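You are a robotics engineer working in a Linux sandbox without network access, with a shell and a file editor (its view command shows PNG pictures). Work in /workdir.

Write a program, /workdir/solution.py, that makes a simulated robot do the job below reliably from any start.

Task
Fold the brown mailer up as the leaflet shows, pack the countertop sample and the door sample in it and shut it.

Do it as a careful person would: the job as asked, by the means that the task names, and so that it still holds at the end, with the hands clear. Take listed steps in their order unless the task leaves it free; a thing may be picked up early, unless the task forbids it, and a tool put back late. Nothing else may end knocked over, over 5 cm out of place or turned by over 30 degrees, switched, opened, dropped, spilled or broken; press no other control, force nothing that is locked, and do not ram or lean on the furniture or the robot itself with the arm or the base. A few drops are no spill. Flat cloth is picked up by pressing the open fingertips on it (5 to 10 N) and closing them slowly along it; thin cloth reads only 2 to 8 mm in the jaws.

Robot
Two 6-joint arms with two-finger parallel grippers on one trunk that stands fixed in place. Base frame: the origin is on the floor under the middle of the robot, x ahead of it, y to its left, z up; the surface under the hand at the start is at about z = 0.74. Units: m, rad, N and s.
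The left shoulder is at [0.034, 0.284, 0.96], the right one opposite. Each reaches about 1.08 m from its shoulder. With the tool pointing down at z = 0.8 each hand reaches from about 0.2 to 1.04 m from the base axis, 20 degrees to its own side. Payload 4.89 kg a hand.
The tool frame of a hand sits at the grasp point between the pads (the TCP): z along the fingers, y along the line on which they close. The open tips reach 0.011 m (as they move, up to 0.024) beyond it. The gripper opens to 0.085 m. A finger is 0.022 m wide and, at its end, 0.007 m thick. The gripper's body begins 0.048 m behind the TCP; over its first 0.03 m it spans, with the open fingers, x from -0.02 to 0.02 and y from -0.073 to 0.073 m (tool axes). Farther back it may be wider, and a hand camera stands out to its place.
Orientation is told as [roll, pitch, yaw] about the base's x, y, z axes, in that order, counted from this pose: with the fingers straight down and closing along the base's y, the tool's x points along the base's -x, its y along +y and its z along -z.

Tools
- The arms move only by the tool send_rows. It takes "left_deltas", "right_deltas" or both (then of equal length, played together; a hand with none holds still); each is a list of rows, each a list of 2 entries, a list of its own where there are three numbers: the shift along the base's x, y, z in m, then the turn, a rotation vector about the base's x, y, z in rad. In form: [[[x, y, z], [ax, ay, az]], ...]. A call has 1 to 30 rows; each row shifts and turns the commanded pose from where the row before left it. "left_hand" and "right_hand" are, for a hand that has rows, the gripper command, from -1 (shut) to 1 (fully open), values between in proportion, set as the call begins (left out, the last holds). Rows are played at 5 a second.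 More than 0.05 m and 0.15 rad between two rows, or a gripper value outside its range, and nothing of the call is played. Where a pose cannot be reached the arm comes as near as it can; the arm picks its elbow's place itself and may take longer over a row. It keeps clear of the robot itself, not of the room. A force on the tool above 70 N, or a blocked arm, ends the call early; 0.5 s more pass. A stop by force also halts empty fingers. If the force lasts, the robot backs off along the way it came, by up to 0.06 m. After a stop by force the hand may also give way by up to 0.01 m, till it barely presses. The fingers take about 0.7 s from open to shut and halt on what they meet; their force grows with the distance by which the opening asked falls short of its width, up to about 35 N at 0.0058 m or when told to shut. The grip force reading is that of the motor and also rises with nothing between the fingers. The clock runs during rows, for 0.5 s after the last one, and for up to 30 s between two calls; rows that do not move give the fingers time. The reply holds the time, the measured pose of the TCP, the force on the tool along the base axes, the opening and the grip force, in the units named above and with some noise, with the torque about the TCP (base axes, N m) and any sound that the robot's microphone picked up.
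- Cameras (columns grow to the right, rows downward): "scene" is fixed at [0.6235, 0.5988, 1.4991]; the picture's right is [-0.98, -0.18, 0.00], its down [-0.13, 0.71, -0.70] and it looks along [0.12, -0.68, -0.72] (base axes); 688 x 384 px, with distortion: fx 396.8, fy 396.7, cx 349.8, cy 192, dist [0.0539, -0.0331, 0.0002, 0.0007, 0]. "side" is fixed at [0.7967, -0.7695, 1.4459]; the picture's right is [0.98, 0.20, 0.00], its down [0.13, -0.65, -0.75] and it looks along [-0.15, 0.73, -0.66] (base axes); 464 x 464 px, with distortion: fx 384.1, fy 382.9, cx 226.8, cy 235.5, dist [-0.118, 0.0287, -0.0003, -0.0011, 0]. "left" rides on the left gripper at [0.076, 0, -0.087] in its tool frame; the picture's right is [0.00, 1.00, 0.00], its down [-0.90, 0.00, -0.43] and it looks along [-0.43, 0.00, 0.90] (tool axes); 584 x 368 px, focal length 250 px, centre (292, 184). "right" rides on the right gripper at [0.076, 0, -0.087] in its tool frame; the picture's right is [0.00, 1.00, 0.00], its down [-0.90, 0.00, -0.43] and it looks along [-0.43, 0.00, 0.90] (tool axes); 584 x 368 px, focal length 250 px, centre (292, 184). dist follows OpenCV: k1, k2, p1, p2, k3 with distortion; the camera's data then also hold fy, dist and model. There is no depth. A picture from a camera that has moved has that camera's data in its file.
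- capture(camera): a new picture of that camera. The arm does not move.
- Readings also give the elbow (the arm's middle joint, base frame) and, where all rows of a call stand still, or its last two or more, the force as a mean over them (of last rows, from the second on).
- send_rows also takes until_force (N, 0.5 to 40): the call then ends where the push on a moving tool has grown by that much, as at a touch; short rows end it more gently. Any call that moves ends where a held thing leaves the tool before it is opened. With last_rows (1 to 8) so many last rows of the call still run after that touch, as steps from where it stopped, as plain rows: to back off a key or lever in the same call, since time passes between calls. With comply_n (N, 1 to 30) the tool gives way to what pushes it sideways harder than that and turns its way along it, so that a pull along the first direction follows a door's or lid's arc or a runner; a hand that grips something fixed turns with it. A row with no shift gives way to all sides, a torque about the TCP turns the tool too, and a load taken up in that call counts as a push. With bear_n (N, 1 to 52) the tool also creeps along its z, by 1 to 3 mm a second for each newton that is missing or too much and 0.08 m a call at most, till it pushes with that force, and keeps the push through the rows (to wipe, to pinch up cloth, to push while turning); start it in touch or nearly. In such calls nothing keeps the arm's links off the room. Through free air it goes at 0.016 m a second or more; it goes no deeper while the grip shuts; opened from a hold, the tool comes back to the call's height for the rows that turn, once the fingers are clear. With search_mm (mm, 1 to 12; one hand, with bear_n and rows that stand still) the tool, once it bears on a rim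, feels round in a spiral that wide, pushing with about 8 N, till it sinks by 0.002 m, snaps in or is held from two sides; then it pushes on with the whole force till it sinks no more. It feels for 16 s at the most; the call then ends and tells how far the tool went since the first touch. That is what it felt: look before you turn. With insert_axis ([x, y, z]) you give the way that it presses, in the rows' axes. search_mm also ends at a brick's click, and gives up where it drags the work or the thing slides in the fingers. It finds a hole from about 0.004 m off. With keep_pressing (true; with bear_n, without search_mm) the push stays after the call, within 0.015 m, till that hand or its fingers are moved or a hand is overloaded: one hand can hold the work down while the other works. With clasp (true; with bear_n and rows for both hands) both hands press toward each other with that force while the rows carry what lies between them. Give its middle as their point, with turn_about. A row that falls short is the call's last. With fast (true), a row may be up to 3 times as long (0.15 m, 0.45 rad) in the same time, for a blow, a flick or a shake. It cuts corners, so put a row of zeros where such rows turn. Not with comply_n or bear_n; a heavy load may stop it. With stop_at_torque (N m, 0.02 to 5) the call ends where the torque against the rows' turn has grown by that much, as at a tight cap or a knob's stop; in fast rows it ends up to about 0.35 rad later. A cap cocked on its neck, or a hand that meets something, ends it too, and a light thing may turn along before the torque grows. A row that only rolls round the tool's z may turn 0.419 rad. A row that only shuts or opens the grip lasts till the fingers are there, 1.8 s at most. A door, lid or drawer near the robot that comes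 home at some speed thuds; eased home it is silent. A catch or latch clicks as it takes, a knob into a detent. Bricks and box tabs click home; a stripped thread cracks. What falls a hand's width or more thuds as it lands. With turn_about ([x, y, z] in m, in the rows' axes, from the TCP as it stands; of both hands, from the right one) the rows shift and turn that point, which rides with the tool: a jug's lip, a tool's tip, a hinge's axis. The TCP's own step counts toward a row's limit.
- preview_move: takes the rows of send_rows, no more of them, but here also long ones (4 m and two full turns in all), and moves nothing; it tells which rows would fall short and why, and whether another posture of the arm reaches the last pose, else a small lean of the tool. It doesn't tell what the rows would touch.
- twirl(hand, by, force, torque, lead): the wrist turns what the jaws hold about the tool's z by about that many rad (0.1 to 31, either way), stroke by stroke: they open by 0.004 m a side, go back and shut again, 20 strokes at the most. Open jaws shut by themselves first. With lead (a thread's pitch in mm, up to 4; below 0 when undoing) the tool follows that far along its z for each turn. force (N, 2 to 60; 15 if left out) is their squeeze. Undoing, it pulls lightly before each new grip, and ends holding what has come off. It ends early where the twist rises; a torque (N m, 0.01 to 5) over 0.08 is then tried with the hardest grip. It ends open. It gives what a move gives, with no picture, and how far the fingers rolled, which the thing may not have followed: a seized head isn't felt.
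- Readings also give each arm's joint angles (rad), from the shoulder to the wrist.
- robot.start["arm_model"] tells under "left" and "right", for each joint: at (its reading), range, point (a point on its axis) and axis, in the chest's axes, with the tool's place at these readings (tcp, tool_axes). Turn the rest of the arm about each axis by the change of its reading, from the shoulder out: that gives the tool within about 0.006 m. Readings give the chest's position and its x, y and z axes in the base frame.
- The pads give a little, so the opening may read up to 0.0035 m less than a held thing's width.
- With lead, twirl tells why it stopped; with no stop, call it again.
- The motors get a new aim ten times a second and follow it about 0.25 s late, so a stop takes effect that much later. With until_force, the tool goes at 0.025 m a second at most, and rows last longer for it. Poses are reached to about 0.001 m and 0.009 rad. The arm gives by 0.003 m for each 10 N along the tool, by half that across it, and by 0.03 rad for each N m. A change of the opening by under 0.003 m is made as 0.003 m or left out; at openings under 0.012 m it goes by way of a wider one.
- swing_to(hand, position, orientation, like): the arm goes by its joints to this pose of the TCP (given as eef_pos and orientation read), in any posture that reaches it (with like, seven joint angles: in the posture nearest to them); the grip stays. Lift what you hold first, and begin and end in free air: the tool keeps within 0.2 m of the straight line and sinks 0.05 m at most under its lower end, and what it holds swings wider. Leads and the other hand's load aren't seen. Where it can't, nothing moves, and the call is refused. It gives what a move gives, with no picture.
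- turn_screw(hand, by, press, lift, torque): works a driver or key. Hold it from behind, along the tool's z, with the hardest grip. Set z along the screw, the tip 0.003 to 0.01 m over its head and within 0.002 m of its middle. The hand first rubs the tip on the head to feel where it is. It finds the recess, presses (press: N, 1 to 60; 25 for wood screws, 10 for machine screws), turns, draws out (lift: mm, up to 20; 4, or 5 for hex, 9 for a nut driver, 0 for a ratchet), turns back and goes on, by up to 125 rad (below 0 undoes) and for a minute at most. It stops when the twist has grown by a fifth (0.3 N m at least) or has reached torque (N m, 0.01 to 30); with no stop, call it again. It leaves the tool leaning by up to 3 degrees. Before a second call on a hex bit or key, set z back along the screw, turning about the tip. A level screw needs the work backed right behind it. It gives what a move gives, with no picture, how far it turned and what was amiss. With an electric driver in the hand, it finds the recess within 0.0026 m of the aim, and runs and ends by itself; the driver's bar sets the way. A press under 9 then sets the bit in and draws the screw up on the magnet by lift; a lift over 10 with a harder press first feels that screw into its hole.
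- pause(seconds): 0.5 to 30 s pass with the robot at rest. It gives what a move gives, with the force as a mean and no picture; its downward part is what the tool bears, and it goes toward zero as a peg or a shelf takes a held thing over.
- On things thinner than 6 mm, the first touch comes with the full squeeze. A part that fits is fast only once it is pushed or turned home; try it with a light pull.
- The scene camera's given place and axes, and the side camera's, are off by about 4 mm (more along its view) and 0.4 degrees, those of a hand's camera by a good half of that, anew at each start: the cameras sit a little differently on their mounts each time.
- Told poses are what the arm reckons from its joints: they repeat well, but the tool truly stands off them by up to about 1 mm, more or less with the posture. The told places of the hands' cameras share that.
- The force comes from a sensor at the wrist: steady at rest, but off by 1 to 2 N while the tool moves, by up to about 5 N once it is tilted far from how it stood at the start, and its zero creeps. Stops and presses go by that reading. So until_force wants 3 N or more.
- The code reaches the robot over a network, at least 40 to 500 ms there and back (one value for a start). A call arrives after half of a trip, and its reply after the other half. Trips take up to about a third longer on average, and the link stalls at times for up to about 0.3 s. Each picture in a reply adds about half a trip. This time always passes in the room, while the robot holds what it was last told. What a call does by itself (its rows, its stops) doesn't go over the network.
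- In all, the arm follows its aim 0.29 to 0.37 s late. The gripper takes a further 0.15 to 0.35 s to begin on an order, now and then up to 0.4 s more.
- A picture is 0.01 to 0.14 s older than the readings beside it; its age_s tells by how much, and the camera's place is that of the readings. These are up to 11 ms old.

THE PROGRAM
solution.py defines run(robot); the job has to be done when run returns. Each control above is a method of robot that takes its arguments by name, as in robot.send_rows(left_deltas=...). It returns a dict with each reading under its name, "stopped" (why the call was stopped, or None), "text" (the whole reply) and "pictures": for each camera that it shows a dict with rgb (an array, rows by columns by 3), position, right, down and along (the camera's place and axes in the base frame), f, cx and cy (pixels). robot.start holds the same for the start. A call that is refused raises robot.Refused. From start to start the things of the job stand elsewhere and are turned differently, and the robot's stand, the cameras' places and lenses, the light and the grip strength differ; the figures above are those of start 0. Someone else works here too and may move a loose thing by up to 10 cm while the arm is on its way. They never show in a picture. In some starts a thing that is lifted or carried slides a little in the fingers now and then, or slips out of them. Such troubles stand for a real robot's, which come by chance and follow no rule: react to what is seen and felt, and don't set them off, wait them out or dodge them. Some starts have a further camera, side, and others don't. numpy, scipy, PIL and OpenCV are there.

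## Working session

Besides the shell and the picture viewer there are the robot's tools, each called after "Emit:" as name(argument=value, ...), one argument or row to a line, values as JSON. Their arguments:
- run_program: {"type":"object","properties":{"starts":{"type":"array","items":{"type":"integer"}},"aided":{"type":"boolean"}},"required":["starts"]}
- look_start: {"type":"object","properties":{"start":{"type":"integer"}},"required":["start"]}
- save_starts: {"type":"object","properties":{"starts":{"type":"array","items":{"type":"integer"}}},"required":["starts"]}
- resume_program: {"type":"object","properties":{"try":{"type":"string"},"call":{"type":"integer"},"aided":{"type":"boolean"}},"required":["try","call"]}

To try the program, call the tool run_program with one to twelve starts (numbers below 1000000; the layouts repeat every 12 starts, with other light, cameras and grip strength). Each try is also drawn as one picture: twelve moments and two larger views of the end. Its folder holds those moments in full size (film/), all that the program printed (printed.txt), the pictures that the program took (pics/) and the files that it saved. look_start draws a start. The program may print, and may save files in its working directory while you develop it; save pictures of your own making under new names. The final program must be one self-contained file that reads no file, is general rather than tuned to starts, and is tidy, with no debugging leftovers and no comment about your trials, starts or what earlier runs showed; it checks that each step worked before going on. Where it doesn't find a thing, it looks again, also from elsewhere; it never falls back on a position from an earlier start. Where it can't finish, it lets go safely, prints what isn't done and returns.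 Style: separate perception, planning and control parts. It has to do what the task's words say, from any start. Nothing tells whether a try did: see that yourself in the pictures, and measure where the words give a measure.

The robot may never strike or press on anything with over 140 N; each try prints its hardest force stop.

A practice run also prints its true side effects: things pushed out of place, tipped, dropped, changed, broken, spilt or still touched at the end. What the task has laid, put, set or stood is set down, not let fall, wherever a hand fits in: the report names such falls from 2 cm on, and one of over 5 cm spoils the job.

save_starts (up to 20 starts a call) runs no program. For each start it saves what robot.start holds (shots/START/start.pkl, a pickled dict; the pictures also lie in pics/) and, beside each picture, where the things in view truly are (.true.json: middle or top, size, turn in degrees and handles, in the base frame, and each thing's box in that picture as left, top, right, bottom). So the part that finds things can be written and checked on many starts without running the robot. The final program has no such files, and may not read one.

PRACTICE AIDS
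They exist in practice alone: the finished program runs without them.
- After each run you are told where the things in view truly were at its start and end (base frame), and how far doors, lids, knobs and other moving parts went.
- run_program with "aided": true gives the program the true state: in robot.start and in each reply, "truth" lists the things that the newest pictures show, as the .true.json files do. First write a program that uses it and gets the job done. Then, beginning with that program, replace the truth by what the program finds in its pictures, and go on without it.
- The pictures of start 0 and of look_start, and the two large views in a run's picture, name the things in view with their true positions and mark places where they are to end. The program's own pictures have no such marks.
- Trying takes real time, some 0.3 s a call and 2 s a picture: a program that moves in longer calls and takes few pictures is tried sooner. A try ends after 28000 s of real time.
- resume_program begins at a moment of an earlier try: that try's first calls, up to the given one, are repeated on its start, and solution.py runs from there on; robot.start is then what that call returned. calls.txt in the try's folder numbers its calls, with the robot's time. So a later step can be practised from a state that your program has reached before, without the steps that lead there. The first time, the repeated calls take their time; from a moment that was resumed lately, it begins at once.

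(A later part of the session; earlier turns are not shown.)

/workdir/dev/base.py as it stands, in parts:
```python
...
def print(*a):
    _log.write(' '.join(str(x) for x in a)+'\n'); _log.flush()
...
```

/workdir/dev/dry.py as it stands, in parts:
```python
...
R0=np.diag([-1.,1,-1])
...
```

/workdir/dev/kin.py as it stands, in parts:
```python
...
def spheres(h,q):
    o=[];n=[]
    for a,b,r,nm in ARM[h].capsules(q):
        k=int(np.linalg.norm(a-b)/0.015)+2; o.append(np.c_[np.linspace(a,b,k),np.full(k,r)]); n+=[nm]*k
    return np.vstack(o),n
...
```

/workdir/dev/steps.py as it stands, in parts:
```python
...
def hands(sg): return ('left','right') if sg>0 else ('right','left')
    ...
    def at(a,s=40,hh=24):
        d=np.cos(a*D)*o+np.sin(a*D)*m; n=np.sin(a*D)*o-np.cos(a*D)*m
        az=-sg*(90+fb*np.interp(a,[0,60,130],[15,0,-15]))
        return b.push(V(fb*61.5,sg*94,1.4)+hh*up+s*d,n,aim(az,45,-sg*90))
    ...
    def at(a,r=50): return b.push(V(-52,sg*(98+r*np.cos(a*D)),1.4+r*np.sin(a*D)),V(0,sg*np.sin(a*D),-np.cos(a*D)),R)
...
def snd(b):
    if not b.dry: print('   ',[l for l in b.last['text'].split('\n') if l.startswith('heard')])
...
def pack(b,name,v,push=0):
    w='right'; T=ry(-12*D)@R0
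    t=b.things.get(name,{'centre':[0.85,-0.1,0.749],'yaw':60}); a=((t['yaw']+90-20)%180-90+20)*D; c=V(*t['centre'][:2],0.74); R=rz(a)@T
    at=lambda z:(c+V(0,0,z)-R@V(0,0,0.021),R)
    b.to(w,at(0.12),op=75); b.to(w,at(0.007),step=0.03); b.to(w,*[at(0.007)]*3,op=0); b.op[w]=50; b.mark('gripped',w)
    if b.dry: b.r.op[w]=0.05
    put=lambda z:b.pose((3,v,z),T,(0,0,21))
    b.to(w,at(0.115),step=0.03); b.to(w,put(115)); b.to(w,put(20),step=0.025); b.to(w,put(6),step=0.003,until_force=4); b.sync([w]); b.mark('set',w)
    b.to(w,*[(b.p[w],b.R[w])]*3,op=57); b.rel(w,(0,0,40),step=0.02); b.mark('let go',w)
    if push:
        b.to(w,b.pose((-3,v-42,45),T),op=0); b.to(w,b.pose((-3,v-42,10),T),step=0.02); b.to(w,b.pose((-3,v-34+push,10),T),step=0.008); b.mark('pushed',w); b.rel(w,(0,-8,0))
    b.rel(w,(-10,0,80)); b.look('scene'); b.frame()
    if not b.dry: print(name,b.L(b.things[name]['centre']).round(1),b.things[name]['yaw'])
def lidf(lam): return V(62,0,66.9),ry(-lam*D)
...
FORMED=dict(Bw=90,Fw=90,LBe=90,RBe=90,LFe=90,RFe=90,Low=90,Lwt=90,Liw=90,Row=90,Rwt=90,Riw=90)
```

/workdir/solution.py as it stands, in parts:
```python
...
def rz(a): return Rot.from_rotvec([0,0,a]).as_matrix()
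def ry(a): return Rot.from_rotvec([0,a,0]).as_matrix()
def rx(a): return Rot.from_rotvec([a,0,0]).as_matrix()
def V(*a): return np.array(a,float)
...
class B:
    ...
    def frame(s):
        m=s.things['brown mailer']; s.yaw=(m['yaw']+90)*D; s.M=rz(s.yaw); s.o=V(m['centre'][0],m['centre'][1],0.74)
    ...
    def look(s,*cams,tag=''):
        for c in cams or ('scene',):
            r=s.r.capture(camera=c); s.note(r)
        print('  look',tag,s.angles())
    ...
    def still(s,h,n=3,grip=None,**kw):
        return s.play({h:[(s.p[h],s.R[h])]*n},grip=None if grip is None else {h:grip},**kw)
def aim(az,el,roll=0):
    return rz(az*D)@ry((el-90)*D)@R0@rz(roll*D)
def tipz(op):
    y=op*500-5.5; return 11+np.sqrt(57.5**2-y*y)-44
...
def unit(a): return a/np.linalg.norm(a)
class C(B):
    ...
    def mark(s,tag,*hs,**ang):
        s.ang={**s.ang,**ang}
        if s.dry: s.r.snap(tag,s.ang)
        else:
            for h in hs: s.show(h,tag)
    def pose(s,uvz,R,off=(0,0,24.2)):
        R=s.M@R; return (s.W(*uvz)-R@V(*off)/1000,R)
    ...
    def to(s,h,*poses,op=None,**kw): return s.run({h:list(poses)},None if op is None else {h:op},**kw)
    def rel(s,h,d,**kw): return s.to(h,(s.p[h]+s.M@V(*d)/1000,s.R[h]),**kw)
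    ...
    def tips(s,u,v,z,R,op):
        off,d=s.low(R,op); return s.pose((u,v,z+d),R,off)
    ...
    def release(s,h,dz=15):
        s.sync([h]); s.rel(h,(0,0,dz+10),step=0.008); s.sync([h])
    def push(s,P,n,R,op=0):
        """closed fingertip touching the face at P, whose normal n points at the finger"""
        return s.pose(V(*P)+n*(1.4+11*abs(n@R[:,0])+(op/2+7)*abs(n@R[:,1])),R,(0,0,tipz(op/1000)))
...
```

View /workdir/v/dry.png

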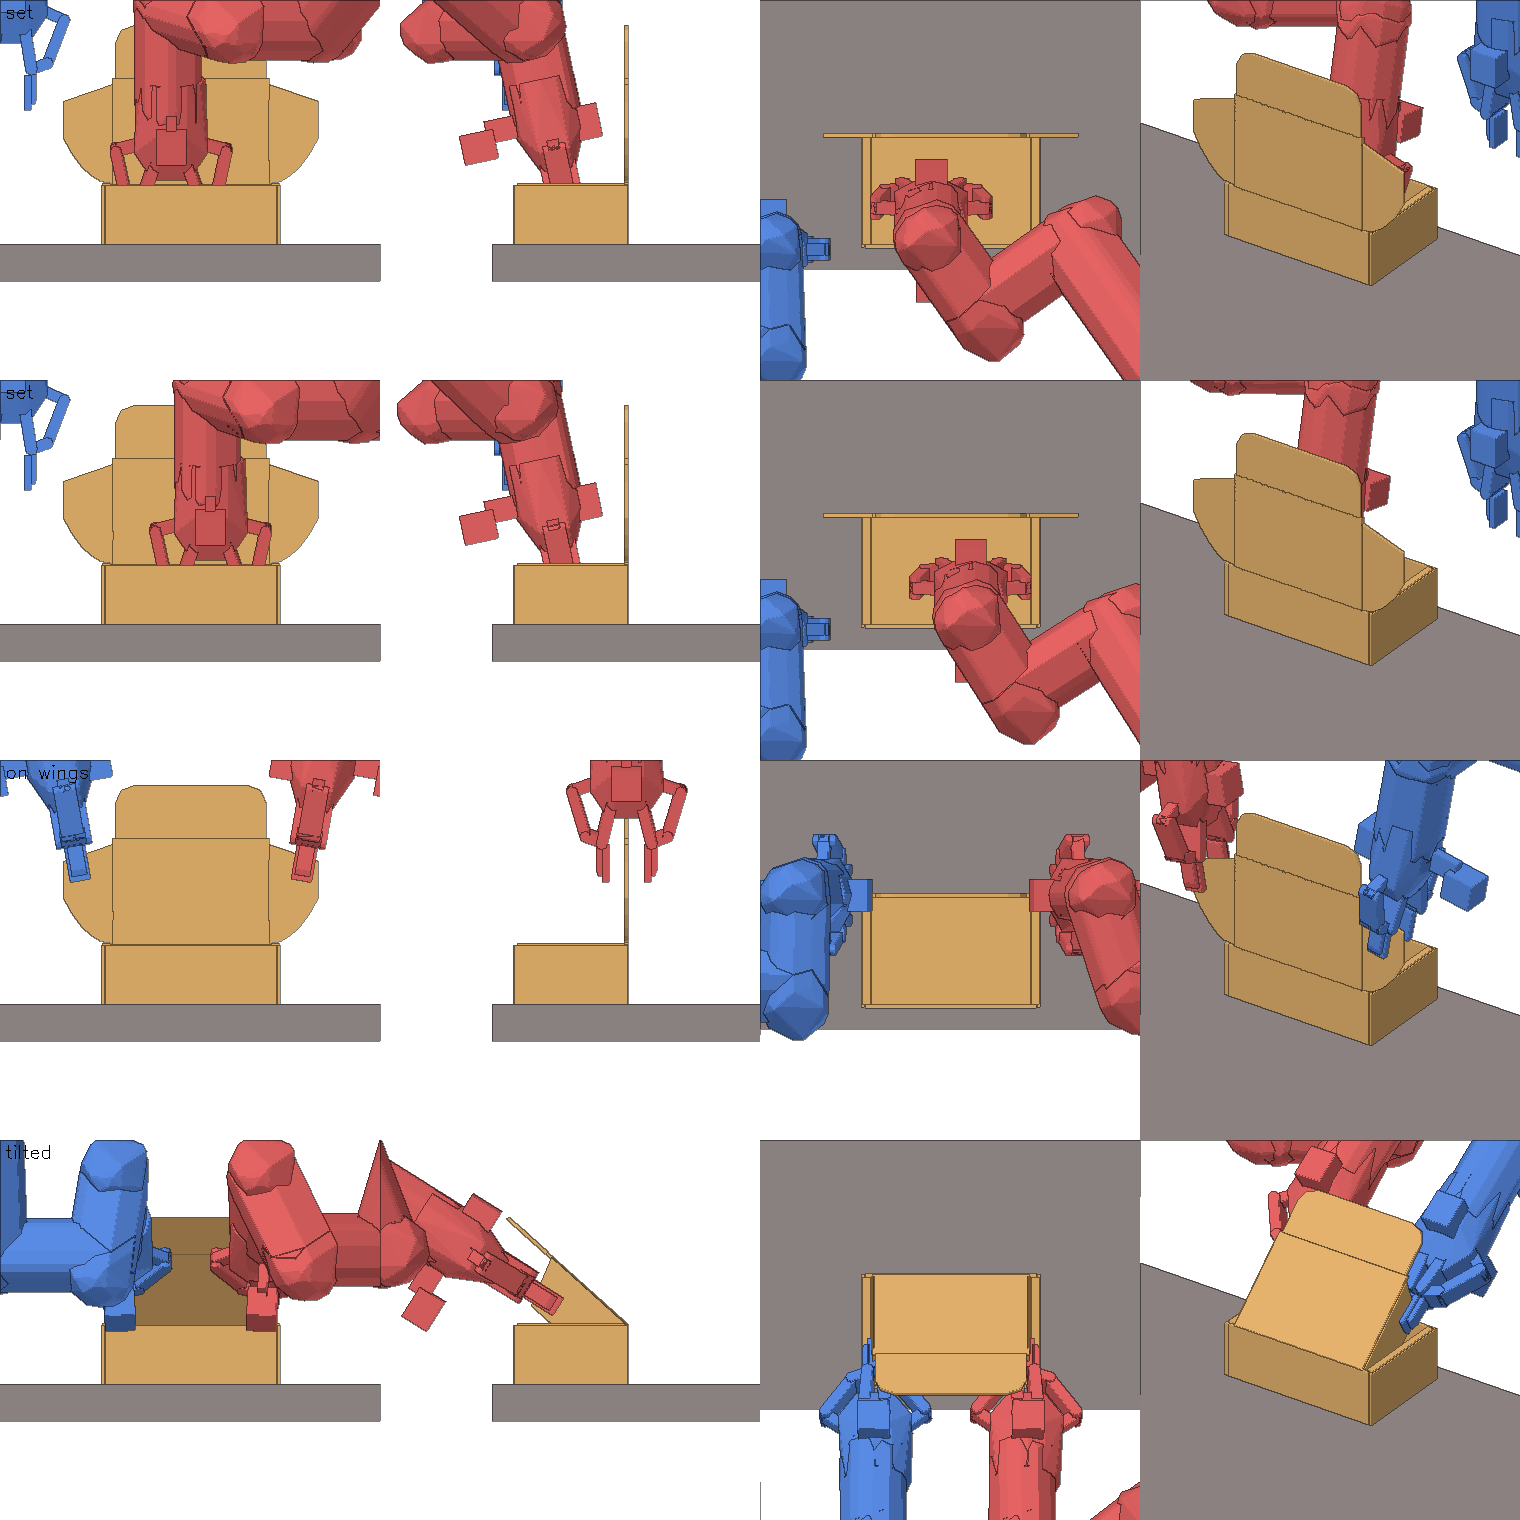

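```bash
cd /workdir; python3 - <<'E'
s=open('dev/steps.py').read()
s=s.replace("b.to(w,at(0.12),op=75); b.to(w,at(0.007),step=0.03)","via=b.pose((-10,-235,125),T); b.to(w,via,b.pose((90,-240,125),R),at(0.12),op=75); b.to(w,at(0.007),step=0.03)")
s=s.replace("b.to(w,at(0.115),step=0.03); b.to(w,put(115));","b.to(w,at(0.115),step=0.03); b.to(w,b.pose((90,-240,125),R),via,put(115));")
s=s.replace("{'centre':[0.85,-0.1,0.749],'yaw':60}","{'centre':[0.886,-0.089,0.749],'yaw':101}")
open('dev/steps.py','w').write(s)
E
./mk e13; python3 dev/dry.py solution.py 0.598 0.106 0 0.566 | cut -c1-15,86-
```

```text
0              5 1.6 1.6 q6 0.2 -0.1  
slid           5 1.6 1.6 q6 -0.0 0.4  r:Fw=-1 r:lid=5 r:tuckflap=5 r:RBe=-1 r:RFe=-1 r:Rlidwg=5 r:Row=-1 r:Rwt=-1 r:Riw=-1
gripped        5 1.6 1.4 q6 -0.0 -1.6  
set            5 1.6 1.7 q6 -0.0 0.6  
let go         5 1.6 1.7 q6 -0.0 0.6  r:Liw=5
pushed         5 1.6 1.7 q6 -0.0 0.6  
gripped        5 1.6 1.4 q6 -0.0 -1.6  
set            5 1.6 1.7 q6 -0.0 0.6  
let go         5 1.6 1.7 q6 -0.0 0.6  r:Riw=5
on wings       5 1.4 1.4 q6 -1.6 -1.2  
gripped        5 1.4 1.4 q6 -1.6 -1.2  l:Llidwg=-1 r:Rlidwg=-1
folded         5 1.6 1.7 q6 0.2 0.5  
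tilted         5 1.8 2.1 q6 0.2 0.4  
opened         5 1.8 2.1 q6 0.1 0.4  
drawn          5 1.8 2.2 q6 0.1 0.4  
apart          5 1.6 2.0 q6 0.0 0.3  
```

Emit:
resume_program(
  try="030_start5",
  call=206,
  aided=true,
)

```text
start 5: the program ran to its end; ended at 494 s after 42 calls; force stops 0; side effects: none; picture: runs/031_start5/film.png
truly, at the start (base frame, m): brown mailer middle [0.743, 0.166, 0.741], turned -92.0 degrees; countertop sample middle [0.886, -0.089, 0.749], turned 101.0 degrees; brown mailer inside top [0.747, 0.166, 0.743], turned -92.0 degrees; door sample middle [0.8, -0.234, 0.749], turned -53.0 degrees; brown mailer left front ear middle [0.656, 0.292, 0.741], turned to -0.0 degrees (shut 90.0, open 0.0); brown mailer front wall middle [0.65, 0.17, 0.741], turned to 0.0 degrees (shut 90.0, open 0.0); brown mailer left outer wall middle [0.748, 0.297, 0.741], turned to 0.0 degrees (shut 90.0, open 0.0); brown mailer left wall top middle [0.75, 0.333, 0.741], turned to 0.0 degrees (shut 90.0, open 0.0); filter bowl middle [0.74, -0.5, 0.846], turned -90.0 degrees; brown mailer left inner wall middle [0.751, 0.368, 0.741], turned to 0.0 degrees (shut 90.0, open 0.0); brown mailer right front ear middle [0.646, 0.047, 0.741], turned to -0.0 degrees (shut 90.0, open 0.0); brown mailer right inner wall middle [0.735, -0.036, 0.741], turned to 0.0 degrees (shut 90.0, open 0.0); white insert cup middle [0.645, 0.51, 0.773], turned -92.0 degrees; brown mailer left back ear middle [0.841, 0.285, 0.741], turned to 0.0 degrees (shut 90.0, open 0.0); brown mailer right outer wall middle [0.738, 0.035, 0.741], turned to 0.0 degrees (shut 90.0, open 0.0); brown mailer back wall middle [0.837, 0.162, 0.741], turned to -0.0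 degrees (shut 90.0, open 0.0)
truly, at the end (base frame, m): brown mailer middle [0.613, 0.108, 0.741], turned -93.0 degrees; countertop sample middle [0.615, 0.161, 0.752], turned -5.0 degrees; brown mailer inside top [0.617, 0.108, 0.743], turned -93.0 degrees; door sample middle [0.61, 0.088, 0.752], turned -3.0 degrees; brown mailer right lid wing middle [0.633, 0.005, 0.859], turned to 50.7 degrees (shut 90.0, open 0.0); brown mailer left lid wing middle [0.642, 0.209, 0.859], turned to 51.3 degrees (shut 90.0, open 0.0); brown mailer right wall top middle [0.609, 0.013, 0.806], turned to 91.6 degrees (shut 90.0, open 0.0); brown mailer left wall top middle [0.617, 0.203, 0.806], turned to 93.0 degrees (shut 90.0, open 0.0); brown mailer left front ear middle [0.583, 0.205, 0.773], turned to 89.5 degrees (shut 90.0, open 0.0); brown mailer right front ear middle [0.575, 0.015, 0.773], turned to 89.5 degrees (shut 90.0, open 0.0); brown mailer right outer wall middle [0.609, 0.01, 0.774], turned to 89.6 degrees (shut 90.0, open 0.0); brown mailer left outer wall middle [0.617, 0.207, 0.774], turned to 89.6 degrees (shut 90.0, open 0.0); brown mailer right inner wall middle [0.609, 0.017, 0.774], turned to 87.7 degrees (shut 90.0, open 0.0); brown mailer left inner wall middle [0.617, 0.2, 0.774], turned to 86.4 degrees (shut 90.0, open 0.0); brown mailer right back ear middle [0.642, 0.012, 0.772], turned to 89.6 degrees (shut 90.0, open 0.0); brown mailer lid middle [0.656, 0.106, 0.864], turned to 16.1 degrees (shut 90.0, open 0.0)
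truly, parts that move: brown mailer left front ear turns from 90 (shut) to 0 (open) degrees: -0 at the start, -0 to 89.7 on the way, 89.5 at the end; brown mailer front wall turns from 90 (shut) to 0 (open) degrees: 0 at the start, 0 to 89.4 on the way, 89.4 at the end; brown mailer left outer wall turns from 90 (shut) to 0 (open) degrees: 0 at the start, 0 to 90.2 on the way, 89.6 at the end; brown mailer left wall top turns from 90 (shut) to 0 (open) degrees: 0 at the start, 0 to 94.4 on the way, 93 at the end; brown mailer left inner wall turns from 90 (shut) to 0 (open) degrees: 0 at the start, 0 to 97.9 on the way, 86.4 at the end; brown mailer right front ear turns from 90 (shut) to 0 (open) degrees: -0 at the start, -0 to 90 on the way, 89.5 at the end; brown mailer right inner wall turns from 90 (shut) to 0 (open) degrees: 0 at the start, 0 to 101.5 on the way, 87.7 at the end; brown mailer left back ear turns from 90 (shut) to 0 (open) degrees: 0 at the start, 0 to 0 on the way, 0 at the end
```

```bash
cd /workdir; sed -i 's/| cut -c1-230/| sed -E "s\/ ([LR][BF]e|[LR]ow|[BF]w)=(89|90)\/\/g; s\/ [LR]wt=9[0-4]\/\/g; s\/ [LR]iw=8[6-9]\/\/g" | cut -c1-230/' lg; ./lg
```

```text
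/workdir/runs/031_start5 248 493.4 s send_rows
 look | [0.598, 0.107, 0.741] -90.0 t0
 look | [0.653, 0.107, 0.741] -90.0 t0
slid t=418.8 r tcp=[ -0.5 -94.9 138.2] F=[-0.8 0.1 -0.6] op=0.0304 | [0.653, 0.107, 0.741] -90.0 t0
gripped t=428.4 r tcp=[ 234. -201.2 28.7] F=[-0.5 0. 0.6] op=0.0500 | [0.653, 0.107, 0.741] -90.0 t0
STOP stopped in row 5 (right hand): the force on the tool changed by as muc
set t=439.8 r tcp=[-1.2 21.3 31.7] F=[-0.2 -0.1 -2.2] op=0.0500 | [0.653, 0.108, 0.741] -90.0 t0
let go t=443.4 r tcp=[-1.4 21.3 71.3] F=[-0.1 0.3 -0.5] op=0.0576 | [0.653, 0.108, 0.741] -90.0 t0
pushed t=448.7 r tcp=[-7.9 15.8 34. ] F=[ 0. -1.6 0.6] op=0.0000 | [0.653, 0.108, 0.741] -90.0 t0
 look | [0.653, 0.108, 0.741] -90.0 t0
countertop sample [ 4. 52. 12.] -2.0
gripped t=460.0 r tcp=[ 143.5 -338. 27.8] F=[-0.4 -0.3 0.3] op=0.0500 | [0.653, 0.108, 0.741] -90.0 t0
STOP stopped in row 4 (right hand): the force on the tool changed by as muc
set t=469.3 r tcp=[ -1.7 -21.4 38.2] F=[ 0. -0.3 0. ] op=0.0500 | [0.653, 0.108, 0.741] -90.0 t0
let go t=472.9 r tcp=[ -1.9 -21.3 78.4] F=[ 0.3 -0.1 -0.6] op=0.0576 | [0.653, 0.108, 0.741] -90.0 t0
 look | [0.653, 0.108, 0.741] -90.0 t0
door sample [ 3. -21. 12.] 0.0
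on wings t=480.4 l tcp=[ 62.4 126.8 160.4] F=[-0.4 -0.9 0.7] op=0.0400 | [0.653, 0.108, 0.741] -90.0 t0
on wings t=480.4 r tcp=[ 60.8 -127.5 160.9] F=[0. 0. 0.2] op=0.0403 | [0.653, 0.108, 0.741] -90.0 t0
gripped t=482.6 l tcp=[ 62.4 126.8 160.4] F=[-0.2 -0.6 0.6] op=0.0029 | [0.653, 0.108, 0.742] -91.0 t0
gripped t=482.6 r tcp=[ 60.8 -127.6 160.9] F=[0.1 0. 0.5] op=0.0029 | [0.653, 0.108, 0.742] -91.0 t0
folded t=486.0 l tcp=[ 22.3 84.8 160.5] F=[-1.1 2.2 -0.5] op=0.0029 Llidwg=94 Rlidwg=92 | [0.653, 0.108, 0.742] -91.0 t0
folded t=486.0 r tcp=[ 21.5 -85.2 161.5] F=[ 0.1 -4.3 0.2] op=0.0029 Llidwg=94 Rlidwg=92 | [0.653, 0.108, 0.742] -91.0 t0
tilted t=488.6 l tcp=[-34.3 84.8 100. ] F=[ 0.2 1.6 -1.6] op=0.0032 Llidwg=94 Rlidwg=93 lid=46 | [0.655, 0.108, 0.741] -91.0 t0
tilted t=488.6 r tcp=[-35.1 -85. 101. ] F=[ 3.6 -3.9 1.4] op=0.0029 Llidwg=94 Rlidwg=93 lid=46 | [0.655, 0.108, 0.741] -91.0 t0
opened t=490.2 l tcp=[-33.9 86.3 99.6] F=[ 0.5 -1.4 -2.1] op=0.0140 Llidwg=84 Rlidwg=85 lid=29 | [0.655, 0.107, 0.741] -90.0 t0
opened t=490.2 r tcp=[-35.1 -86.9 100.6] F=[ 2.1 -0.6 0.2] op=0.0140 Llidwg=84 Rlidwg=85 lid=29 | [0.655, 0.107, 0.741] -90.0 t0
drawn t=491.8 l tcp=[-76.2 85.9 126.5] F=[ 0.7 -1.2 -2.4] op=0.0140 Llidwg=52 Rlidwg=84 lid=15 | [0.613, 0.108, 0.742] -92.0 t0
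drawn t=491.8 r tcp=[-77.2 -87.1 126.7] F=[ 1.4 -1.9 -1.1] op=0.0140 Llidwg=52 Rlidwg=84 lid=15 | [0.613, 0.108, 0.742] -92.0 t0
apart t=493.4 l tcp=[-76.4 175.8 136.3] F=[ 0.5 -1.3 -3. ] op=0.0140 Llidwg=51 Rlidwg=51 lid=16 | [0.613, 0.108, 0.741] -93.0 t0
apart t=493.4 r tcp=[ -77.4 -177.1 136.4] F=[ 1.4 -0.4 -0.8] op=0.0140 Llidwg=51 Rlidwg=51 lid=16 | [0.613, 0.108, 0.741] -93.0 t0
```

```bash
cd /workdir
cat >> dev/steps.py <<'E'
def wings(b,top=92,tilt=64):
    def at(sg,a,lam,back=0):
        o,Q=lidf(lam); Z=rz(sg*a*D); R=Q@Z@rx(-sg*10*D)@rz(-sg*90*D)@R0
        return b.pose(o+Q@(V(0,sg*86.5,78)+Z@V(0,sg*20,0))-R[:,2]*back,R)
    both=lambda L:{h:[at(sg,*x) for x in L] for h,sg in(('left',1),('right',-1))}
    b.run({h:[(p+V(-0.06,0,0.0),R) for p,R in v] for h,v in both([(0,0,70)]).items()},{h:40 for h in H})
    b.run(both([(0,0,60),(0,0,0)]),step=0.025); b.mark('on wings')
    b.run(both([(0,0,0)]*3),{h:0 for h in H}); b.mark('gripped')
    b.run(both([(a,0,0) for a in np.linspace(0,top,13)[1:]])); b.mark('folded',*H,Llidwg=top,Rlidwg=top)
    b.run(both([(top,l,0) for l in np.linspace(0,tilt,11)[1:]])); b.mark('tilted',*H,lid=tilt)
    b.run(both([(90,tilt,0)]*3),{h:18 for h in H}); b.mark('opened',*H,Llidwg=89,Rlidwg=89,lid=55)
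    b.run(both([(90,tilt,45)]),step=0.02); b.mark('drawn',*H)
    b.run({h:[(b.p[h]+b.M@V(0,sg*0.09,0.01),b.R[h])] for h,sg in(('left',1),('right',-1))}); b.mark('apart','left')
def flapf(lam,phi):
    o,Q=lidf(lam); return o+Q@V(0,0,118),ry(-(lam+phi)*D)
def flap(b,sg=1,lam=55,psi=-12,top=90):
    w,h=hands(sg)
    def at(phi,back=0):
        o,Q=flapf(lam,phi); z=V(0,-sg*np.cos(psi*D),-np.sin(psi*D)); y=V(-sg,0,0)*-1; R=Q@np.c_[np.cross(y,z),y,z]
        return b.pose(o+Q@V(0,sg*58,41)-R[:,2]*back,R)
    p,R=at(0,60)
    b.run({w:[b.tips(-60,sg*170,150,aim(-sg*60,30,-sg*20),60),(p,R)],h:[b.tips(-60,-sg*200,160,aim(sg*45,60,0),0)]*2},{w:60,h:0}); b.mark('beside',w)
    b.to(w,at(0),step=0.02); b.to(w,*[at(0)]*3,op=0); b.mark('on flap',w,lid=lam)
    for a0,a1 in((0,30),(30,60),(60,top)):
        b.to(w,*[at(a) for a in np.linspace(a0,a1,5)[1:]]); b.mark('flap %d'%a1,w,tuckflap=a1)
    b.to(w,*[at(a) for a in np.linspace(top,48,5)[1:]]); b.mark('eased',w,tuckflap=48)
    b.to(w,*[at(48)]*3,op=25); b.to(w,at(48,60),step=0.02); b.mark('flap done',w)
E
cat > dev/e13.py <<'E'
EDGE=0.566
def run(robot):
    b=C(robot); b.look('scene'); b.frame(); b.ang=FORMED; b.mark('0')
    wings(b); flap(b,1)
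E
./mk e13; python3 dev/dry.py solution.py 0.653 0.106 0 0.566 tilted 'on flap' 'flap 90'; tail -12 runs/031_start5/calls.txt | tr '\n' ';'
```

```text
0              arms 9000             own 9000 body 9000 table  999 ik 0.000 dq 0.00 q5 1.6 1.6 q6 0.2 -0.1  
on wings       arms  143 grip-grip   own  103 body  192 table  181 ik 0.000 dq 0.15 q5 1.4 1.4 q6 -1.5 -1.2  
gripped        arms  143 grip-grip   own  114 body  221 table  181 ik 0.000 dq 0.00 q5 1.4 1.4 q6 -1.5 -1.2  l:Llidwg=-1 r:Rlidwg=-1
folded         arms   46 grip-grip   own   98 body  187 table  181 ik 0.000 dq 0.15 q5 1.6 1.7 q6 0.2 0.5  l:lid=5 r:lid=5 l:tuckflap=5 r:tuckflap=5
tilted         arms   46 grip-grip   own   55 body  125 table   75 ik 0.000 dq 0.23 q5 1.8 2.2 q6 0.1 0.3  l:Lwt=5 r:Rwt=5
opened         arms   45 grip-grip   own   55 body  125 table   75 ik 0.000 dq 0.04 q5 1.8 2.2 q6 0.1 0.2  l:Lwt=5 r:Rwt=5
drawn          arms   45 grip-grip   own   51 body   82 table   79 ik 0.000 dq 0.04 q5 1.9 2.3 q6 0.1 0.3  
apart          arms  105 grip-grip   own   52 body   82 table  999 ik 0.000 dq 0.10 q5 1.6 2.1 q6 0.0 0.2  
beside         arms  243 grip-grip   own   70 body   72 table   35 ik 1.266 dq 0.46 q5 0.5 1.3 q6 -3.1 -0.5  
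on flap        arms  248 grip-grip   own  122 body  200 table   37 ik 1.320 dq 0.03 q5 0.4 1.3 q6 -3.1 -0.5  l:lid=-1 l:tuckflap=-1 l:Llidwg=2
flap 30        arms  248 grip-grip   own  122 body  200 table   34 ik 1.610 dq 0.07 q5 0.5 1.3 q6 -3.1 -0.5  
flap 60        arms  249 grip-grip   own  122 body  200 table   26 ik 1.900 dq 0.07 q5 0.4 1.3 q6 -3.1 -0.5  
flap 90        arms  252 grip-grip   own  122 body  200 table   21 ik 2.195 dq 0.07 q5 0.4 1.3 q6 -3.1 -0.5  l:Llidwg=2
eased          arms  250 grip-grip   own  122 body  200 table   22 ik 2.137 dq 0.05 q5 0.4 1.3 q6 -3.1 -0.5  l:Llidwg=5
flap done      arms  248 grip-grip   own  122 body  200 table   30 ik 1.803 dq 0.03 q5 0.5 1.3 q6 -3.1 -0.5  l:lid=5 l:tuckflap=-1 l:Llidwg=5
237 471.3 s send_rows;238 472.9 s send_rows;239 474.3 s send_rows;240 474.6 s capture;241 478.2 s send_rows;242 480.4 s send_rows;243 482.6 s send_rows;244 486.0 s send_rows;245 488.6 s send_rows;246 490.2 s send_rows;247 491.8 s send_rows;248 493.4 s send_rows;
```

View /workdir/v/dry.png

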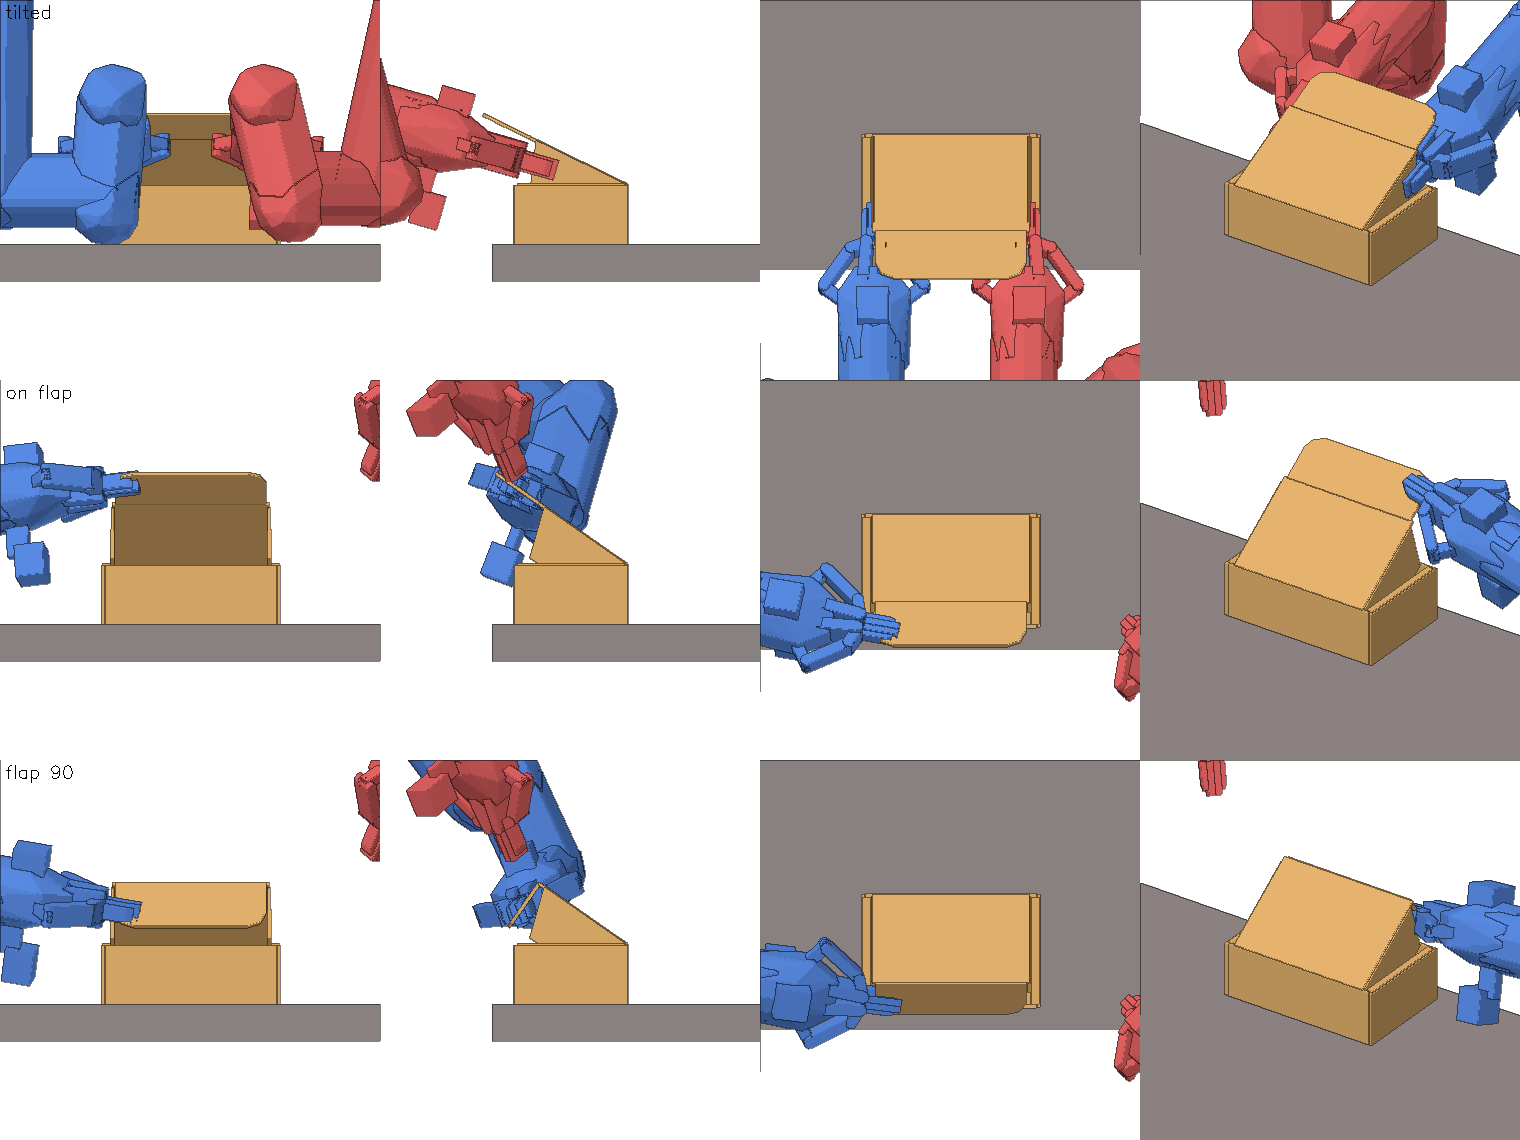

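```bash
cd /workdir; sed -i 's/aim(-sg\*60,30,-sg\*20),60),(p,R)\]/aim(-sg*60,25,sg*70),60),(p,R)]/' dev/steps.py; ./mk e13; python3 dev/dry.py solution.py 0.653 0.106 0 0.566 'on flap' 'flap 90' | tail -7
```

```text
beside         arms  235 grip-grip   own   63 body   64 table   35 ik 1.266 dq 0.41 q5 0.5 1.3 q6 -3.1 -0.5  
on flap        arms  248 grip-grip   own  122 body  200 table   37 ik 1.320 dq 0.03 q5 0.4 1.3 q6 -3.1 -0.5  l:lid=-1 l:tuckflap=-1 l:Llidwg=2
flap 30        arms  248 grip-grip   own  122 body  200 table   34 ik 1.610 dq 0.07 q5 0.5 1.3 q6 -3.1 -0.5  
flap 60        arms  249 grip-grip   own  122 body  200 table   26 ik 1.900 dq 0.07 q5 0.4 1.3 q6 -3.1 -0.5  
flap 90        arms  252 grip-grip   own  122 body  200 table   21 ik 2.195 dq 0.07 q5 0.4 1.3 q6 -3.1 -0.5  l:Llidwg=2
eased          arms  250 grip-grip   own  122 body  200 table   22 ik 2.137 dq 0.05 q5 0.4 1.3 q6 -3.1 -0.5  l:Llidwg=5
flap done      arms  248 grip-grip   own  122 body  200 table   30 ik 1.803 dq 0.03 q5 0.5 1.3 q6 -3.1 -0.5  l:lid=5 l:tuckflap=-1 l:Llidwg=5
```

```bash
cd /workdir; cat > /tmp/scan.py <<'E'
import sys; sys.path.insert(0,'/workdir/dev')
import numpy as np, kin
from scipy.spatial.transform import Rotation as Rot
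D=np.pi/180; ry=lambda a:Rot.from_rotvec([0,a,0]).as_matrix(); rz=lambda a:Rot.from_rotvec([0,0,a]).as_matrix()
for h,sg in(('left',1),('right',-1)):
  for yaw in (0,sg*25):
   for psi in(-25,-12,15,30):
    o=[]
    for x0,y0 in((0.60,0.03),(0.65,0.11),(0.60,0.22)):
        A=kin.ARM[h]; q=A.q0.copy(); A.rng[5]=[-9,9]; Q=[];zl=9
        for phi in np.linspace(0,90,7):
            F=ry(-(55+phi)*D); z=np.array([0,-sg*np.cos(psi*D),-np.sin(psi*D)]); y=np.array([sg,0,0.]); R=rz(yaw*D)@F@np.c_[np.cross(y,z),y,z]
            p=np.array([x0,y0,0.74])+rz(yaw*D)@(np.array([-34.7,sg*58,134.6])+F@[0,0,41])/1000-R[:,2]*0.024
            if not Q:
                p0,R0,_,_=A.fk(q); w=Rot.from_matrix(R@R0.T).as_rotvec()
                for t in np.linspace(0,1,30): q,e=A.ik(p0+(p-p0)*t,Rot.from_rotvec(w*t).as_matrix()@R0,q)
            q,e=A.ik(p,R,q); Q.append(np.r_[q,e]); S=kin.spheres(h,q)[0]; k=S[:,0]+S[:,3]>x0-0.087; zl=min([zl]+list(S[k,2]-S[k,3]-0.74))
        Q=np.array(Q); o.append('q4 %.1f>%.1f q5 %.2f q6 %.1f>%.1f z%3.0f e%.0f'%(Q[0,3],Q[-1,3],np.abs(Q[:,4]).min(),Q[0,5],Q[-1,5],zl*1e3,Q[:,6].max()*1e3))
    print(h[0],yaw,psi,' | '.join(o))
print(kin.ARM['left'].rng)
E
python3 /tmp/scan.py
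```

```text
l 0 -25 q4 3.9>4.8 q5 0.49 q6 -1.5>-1.7 z-52 e111 | q4 0.3>1.5 q5 0.58 q6 -4.5>-5.0 z 49 e0 | q4 0.5>1.4 q5 0.76 q6 -4.4>-5.2 z 49 e0
l 0 -12 q4 0.5>1.7 q5 0.30 q6 -4.5>-5.1 z 84 e0 | q4 0.5>1.4 q5 0.41 q6 -4.4>-5.3 z 84 e0 | q4 0.7>1.2 q5 0.63 q6 -4.3>-5.4 z 84 e0
l 0 15 q4 3.5>4.8 q5 0.11 q6 -2.1>-1.0 z-84 e1077 | q4 2.2>0.0 q5 0.06 q6 -3.1>-6.7 z  0 e0 | q4 1.4>0.6 q5 0.35 q6 -3.8>-6.1 z  0 e0
l 0 30 q4 3.9>4.8 q5 0.42 q6 -1.7>-1.4 z-175 e941 | q4 3.5>4.8 q5 0.22 q6 -2.1>-1.1 z-166 e1104 | q4 2.2>0.2 q5 0.15 q6 -3.1>-6.7 z-43 e0
l 25 -25 q4 4.8>4.8 q5 0.07 q6 0.5>-0.5 z-32 e1779 | q4 4.8>2.7 q5 0.22 q6 1.1>2.1 z-20 e2662 | q4 4.2>4.8 q5 0.47 q6 -1.5>-1.7 z-33 e399
l 25 -12 q4 4.8>4.2 q5 0.17 q6 -0.4>-3.1 z-28 e347 | q4 4.8>4.8 q5 0.02 q6 0.4>-0.5 z 11 e1234 | q4 0.7>1.9 q5 0.29 q6 -4.5>-5.0 z 87 e0
l 25 15 q4 4.6>4.8 q5 0.66 q6 -1.1>-2.2 z-11 e490 | q4 4.5>4.8 q5 0.45 q6 -1.3>-2.0 z  2 e520 | q4 3.9>4.8 q5 0.11 q6 -2.1>-1.0 z-21 e1486
l 25 30 q4 4.4>4.8 q5 0.99 q6 -1.2>-2.2 z183 e746 | q4 4.4>4.8 q5 0.78 q6 -1.3>-2.0 z9000 e771 | q4 4.4>4.8 q5 0.46 q6 -1.6>-1.5 z117 e1497
r 0 -25 q4 4.8>4.8 q5 0.41 q6 1.5>1.6 z-148 e2925 | q4 4.8>2.2 q5 0.28 q6 1.3>1.9 z-148 e2827 | q4 4.8>2.8 q5 0.11 q6 0.7>2.5 z 39 e2173
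r 0 -12 q4 4.8>4.8 q5 0.21 q6 1.6>1.6 z 78 e2777 | q4 4.8>2.8 q5 0.07 q6 0.9>2.3 z 82 e2552 | q4 4.7>3.6 q5 0.13 q6 -0.3>-3.2 z-27 e0
r 0 15 q4 4.0>4.8 q5 0.26 q6 -1.6>-1.6 z-95 e602 | q4 4.0>4.8 q5 0.38 q6 -1.3>-1.9 z-98 e132 | q4 4.1>4.7 q5 0.58 q6 -1.2>-2.2 z-108 e0
r 0 30 q4 4.1>4.8 q5 0.56 q6 -1.5>-1.7 z-167 e690 | q4 4.0>4.8 q5 0.68 q6 -1.4>-1.9 z-151 e306 | q4 4.0>4.8 q5 0.87 q6 -1.2>-2.1 z-154 e124
r -25 -25 q4 4.8>3.6 q5 0.08 q6 0.0>-3.4 z-40 e611 | q4 4.8>3.7 q5 0.22 q6 -0.3>-3.1 z-43 e145 | q4 4.7>3.8 q5 0.44 q6 -0.6>-2.9 z-56 e0
r -25 -12 q4 4.8>4.3 q5 0.32 q6 -0.7>-2.9 z-31 e137 | q4 4.6>4.2 q5 0.48 q6 -0.8>-2.8 z-32 e0 | q4 4.5>4.2 q5 0.72 q6 -0.8>-2.7 z-17 e0
r -25 15 q4 4.5>4.8 q5 0.82 q6 -1.1>-2.3 z273 e338 | q4 4.3>4.8 q5 0.97 q6 -1.1>-2.4 z9000 e48 | q4 4.2>4.7 q5 1.22 q6 -1.0>-2.4 z-98 e0
r -25 30 q4 4.4>4.8 q5 1.14 q6 -1.1>-2.3 z215 e544 | q4 4.1>4.8 q5 1.26 q6 -1.1>-2.3 z9000 e207 | q4 4.0>4.8 q5 1.48 q6 -1.0>-2.4 z-144 e39
[[-2.96706  2.96706]
 [-1.65806  1.95477]
 [ 0.03491  2.86234]
 [-1.15192  4.76475]
 [-2.96706  2.96706]
 [-9.       9.     ]]
```

```bash
cd /workdir; sed -i 's/aim(-sg\*60,25,sg\*70),60),(p,R)\]/aim(-sg*60,45,-sg*30),60),b.tips(-60,sg*170,160,aim(-sg*110,40,-sg*60),60),b.tips(-60,sg*140,160,aim(-sg*115,0,-sg*110),60),(p,R)]/; s/y=V(-sg,0,0)\*-1;/y=V(-sg,0,0);/; s/aim(sg\*45,60,0),0)\]\*2}/aim(sg*45,60,0),0)]*4}/' dev/steps.py
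cat >> dev/steps.py <<'E'
def fence(b,v=30):
    R=aim(-115,40,-90); f=lambda d:b.push(V(61.5+d,v,25),V(1,0,0),R); p,_=f(25)
    b.to('left',b.tips(-20,220,170,aim(-100,50,-90),0),b.tips(100,200,90,R,0),(p+b.M@V(0.01,0.09,0.02),R),(p,R),op=0); b.to('left',f(1),step=0.01); b.mark('fence','left')
def vblock(b,lam,phi,v=20,a=45,s=36,op=None):
    o,Q=lidf(lam); A=o+Q@V(1.4,v,118-a); o,Q=flapf(lam,phi); B=o+Q@V(1.4,v,s)
    op=np.linalg.norm(A-B); y=unit(A-B); z=V(y[2],0,-y[0])
    return b.pose((A+B)/2,np.c_[np.cross(y,z),y,z],(0,0,tipz(op/1000))),op
def tuck(b):
    w='right'; (p,R),op=vblock(b,55,48)
    b.to(w,(p-R[:,2]*0.05,R),op=op+4); b.to(w,(p,R),step=0.015); b.mark('vblock',w)
    for lam,phi in((55,62),(55,76),(55,90),(56,104),(62,106),(67,106)):
        P,op=vblock(b,lam,phi); b.to(w,P,op=op,step=0.004,ast=0.04); b.mark('v %d %d'%(lam,phi),w,lid=lam,tuckflap=phi)
    b.to(w,*[P]*3,op=op+16); b.mark('opened',w); b.rel(w,(-5,0,50)); b.mark('up',w)
def shut(b):
    w='right'; R=aim(0,80,0); f=lambda lam:b.push(lidf(lam)[0]+lidf(lam)[1]@V(0,0,100),lidf(lam)[1]@V(1,0,0),R)
    b.to(w,f(45),op=0); b.to(w,*[f(l) for l in (60,70,78)],step=0.006); b.mark('78',w,lid=78,tuckflap=95)
    b.to(w,f(85),step=0.004); b.mark('85',w); snd(b); b.to(w,f(90),step=0.003); b.mark('90',w,lid=90,tuckflap=90); snd(b)
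    b.still(w,8,bear_n=12,insert_axis=[0,0,-1]); b.mark('pressed',w); snd(b); b.release(w,40); b.mark('released',w)
    b.rel('left',(30,60,40)); b.still(w,20); b.mark('end',w)
E
cat > dev/e13.py <<'E'
EDGE=0.566
def run(robot):
    b=C(robot); b.look('scene'); b.frame(); b.ang=FORMED; b.mark('0')
    wings(b); flap(b,1); b.frame(); fence(b); tuck(b); shut(b); b.look('scene')
E
./mk e13; python3 dev/dry.py solution.py 0.653 0.106 0 0.566 'flap 90' vblock 'v 67 106' | tail -24
```

```text
apart          arms  105 grip-grip   own   52 body   82 table  999 ik 0.000 dq 0.10 q5 1.6 2.1 q6 0.0 0.2  
beside         arms  241 grip-grip   own   70 body   81 table   76 ik 0.000 dq 0.32 q5 0.5 1.3 q6 -1.2 -0.5  
on flap        arms  248 grip-grip   own  122 body  200 table   78 ik 0.000 dq 0.03 q5 0.4 1.3 q6 -1.2 -0.5  l:tuckflap=-1
flap 30        arms  248 grip-grip   own  122 body  200 table   74 ik 0.000 dq 0.07 q5 0.5 1.3 q6 -1.5 -0.5  
flap 60        arms  249 grip-grip   own  122 body  200 table   64 ik 0.000 dq 0.07 q5 0.4 1.3 q6 -1.8 -0.5  
flap 90        arms  252 grip-grip   own  122 body  200 table   33 ik 0.000 dq 0.07 q5 0.4 1.3 q6 -2.1 -0.5  l:Llidwg=3
eased          arms  250 grip-grip   own  122 body  200 table   51 ik 0.000 dq 0.05 q5 0.5 1.3 q6 -1.7 -0.5  l:Llidwg=4
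flap done      arms  248 grip-grip   own  122 body  200 table   64 ik 0.000 dq 0.03 q5 0.5 1.3 q6 -1.7 -0.5  
fence          arms  290 grip-grip   own  122 body  200 table   32 ik 0.000 dq 0.22 q5 0.8 1.3 q6 -0.7 -0.5  l:Bw=1
vblock         arms   47 grip-grip   own   96 body  158 table   32 ik 0.000 dq 0.17 q5 0.8 1.4 q6 -0.7 2.1  r:lid=3 r:tuckflap=2
v 55 62        arms   51 grip-grip   own  109 body  185 table   32 ik 0.000 dq 0.05 q5 0.8 1.5 q6 -0.7 2.1  r:lid=-1
v 55 76        arms   56 grip-grip   own  105 body  174 table   32 ik 0.000 dq 0.05 q5 0.8 1.6 q6 -0.7 2.2  r:lid=-1
v 55 90        arms   61 grip-grip   own  101 body  165 table   32 ik 0.000 dq 0.05 q5 0.8 1.6 q6 -0.7 2.2  r:lid=-1
v 56 104       arms   66 grip-grip   own   96 body  156 table   32 ik 0.000 dq 0.05 q5 0.8 1.7 q6 -0.7 2.2  
v 62 106       arms   71 grip-grip   own   91 body  147 table   32 ik 0.000 dq 0.06 q5 0.8 1.7 q6 -0.7 2.2  
v 67 106       arms   75 grip-grip   own   87 body  142 table   32 ik 0.000 dq 0.04 q5 0.8 1.8 q6 -0.7 2.2  
opened         arms   73 grip-grip   own   87 body  142 table   32 ik 0.000 dq 0.00 q5 0.8 1.8 q6 -0.7 2.2  
up             arms   80 grip-grip   own   87 body  132 table   32 ik 0.000 dq 0.05 q5 0.8 1.8 q6 -0.7 2.2  
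78             arms   92 grip-grip   own   89 body  135 table   32 ik 0.000 dq 0.14 q5 0.8 1.7 q6 -0.7 0.6  
85             arms  108 grip-grip   own   96 body  155 table   32 ik 0.000 dq 0.01 q5 0.8 1.7 q6 -0.7 0.6  r:lid=-1 r:tuckflap=2
90             arms  107 grip-grip   own   96 body  156 table   32 ik 0.000 dq 0.00 q5 0.8 1.7 q6 -0.7 0.6  
pressed        arms  107 grip-grip   own   96 body  157 table   32 ik 0.000 dq 0.00 q5 0.8 1.7 q6 -0.7 0.6  r:lid=0
released       arms  108 grip-grip   own   96 body  149 table   32 ik 0.000 dq 0.01 q5 0.8 1.7 q6 -0.7 0.6  
end            arms  139 grip-grip   own   96 body  149 table   52 ik 0.000 dq 0.10 q5 0.9 1.7 q6 -0.8 0.6  
```

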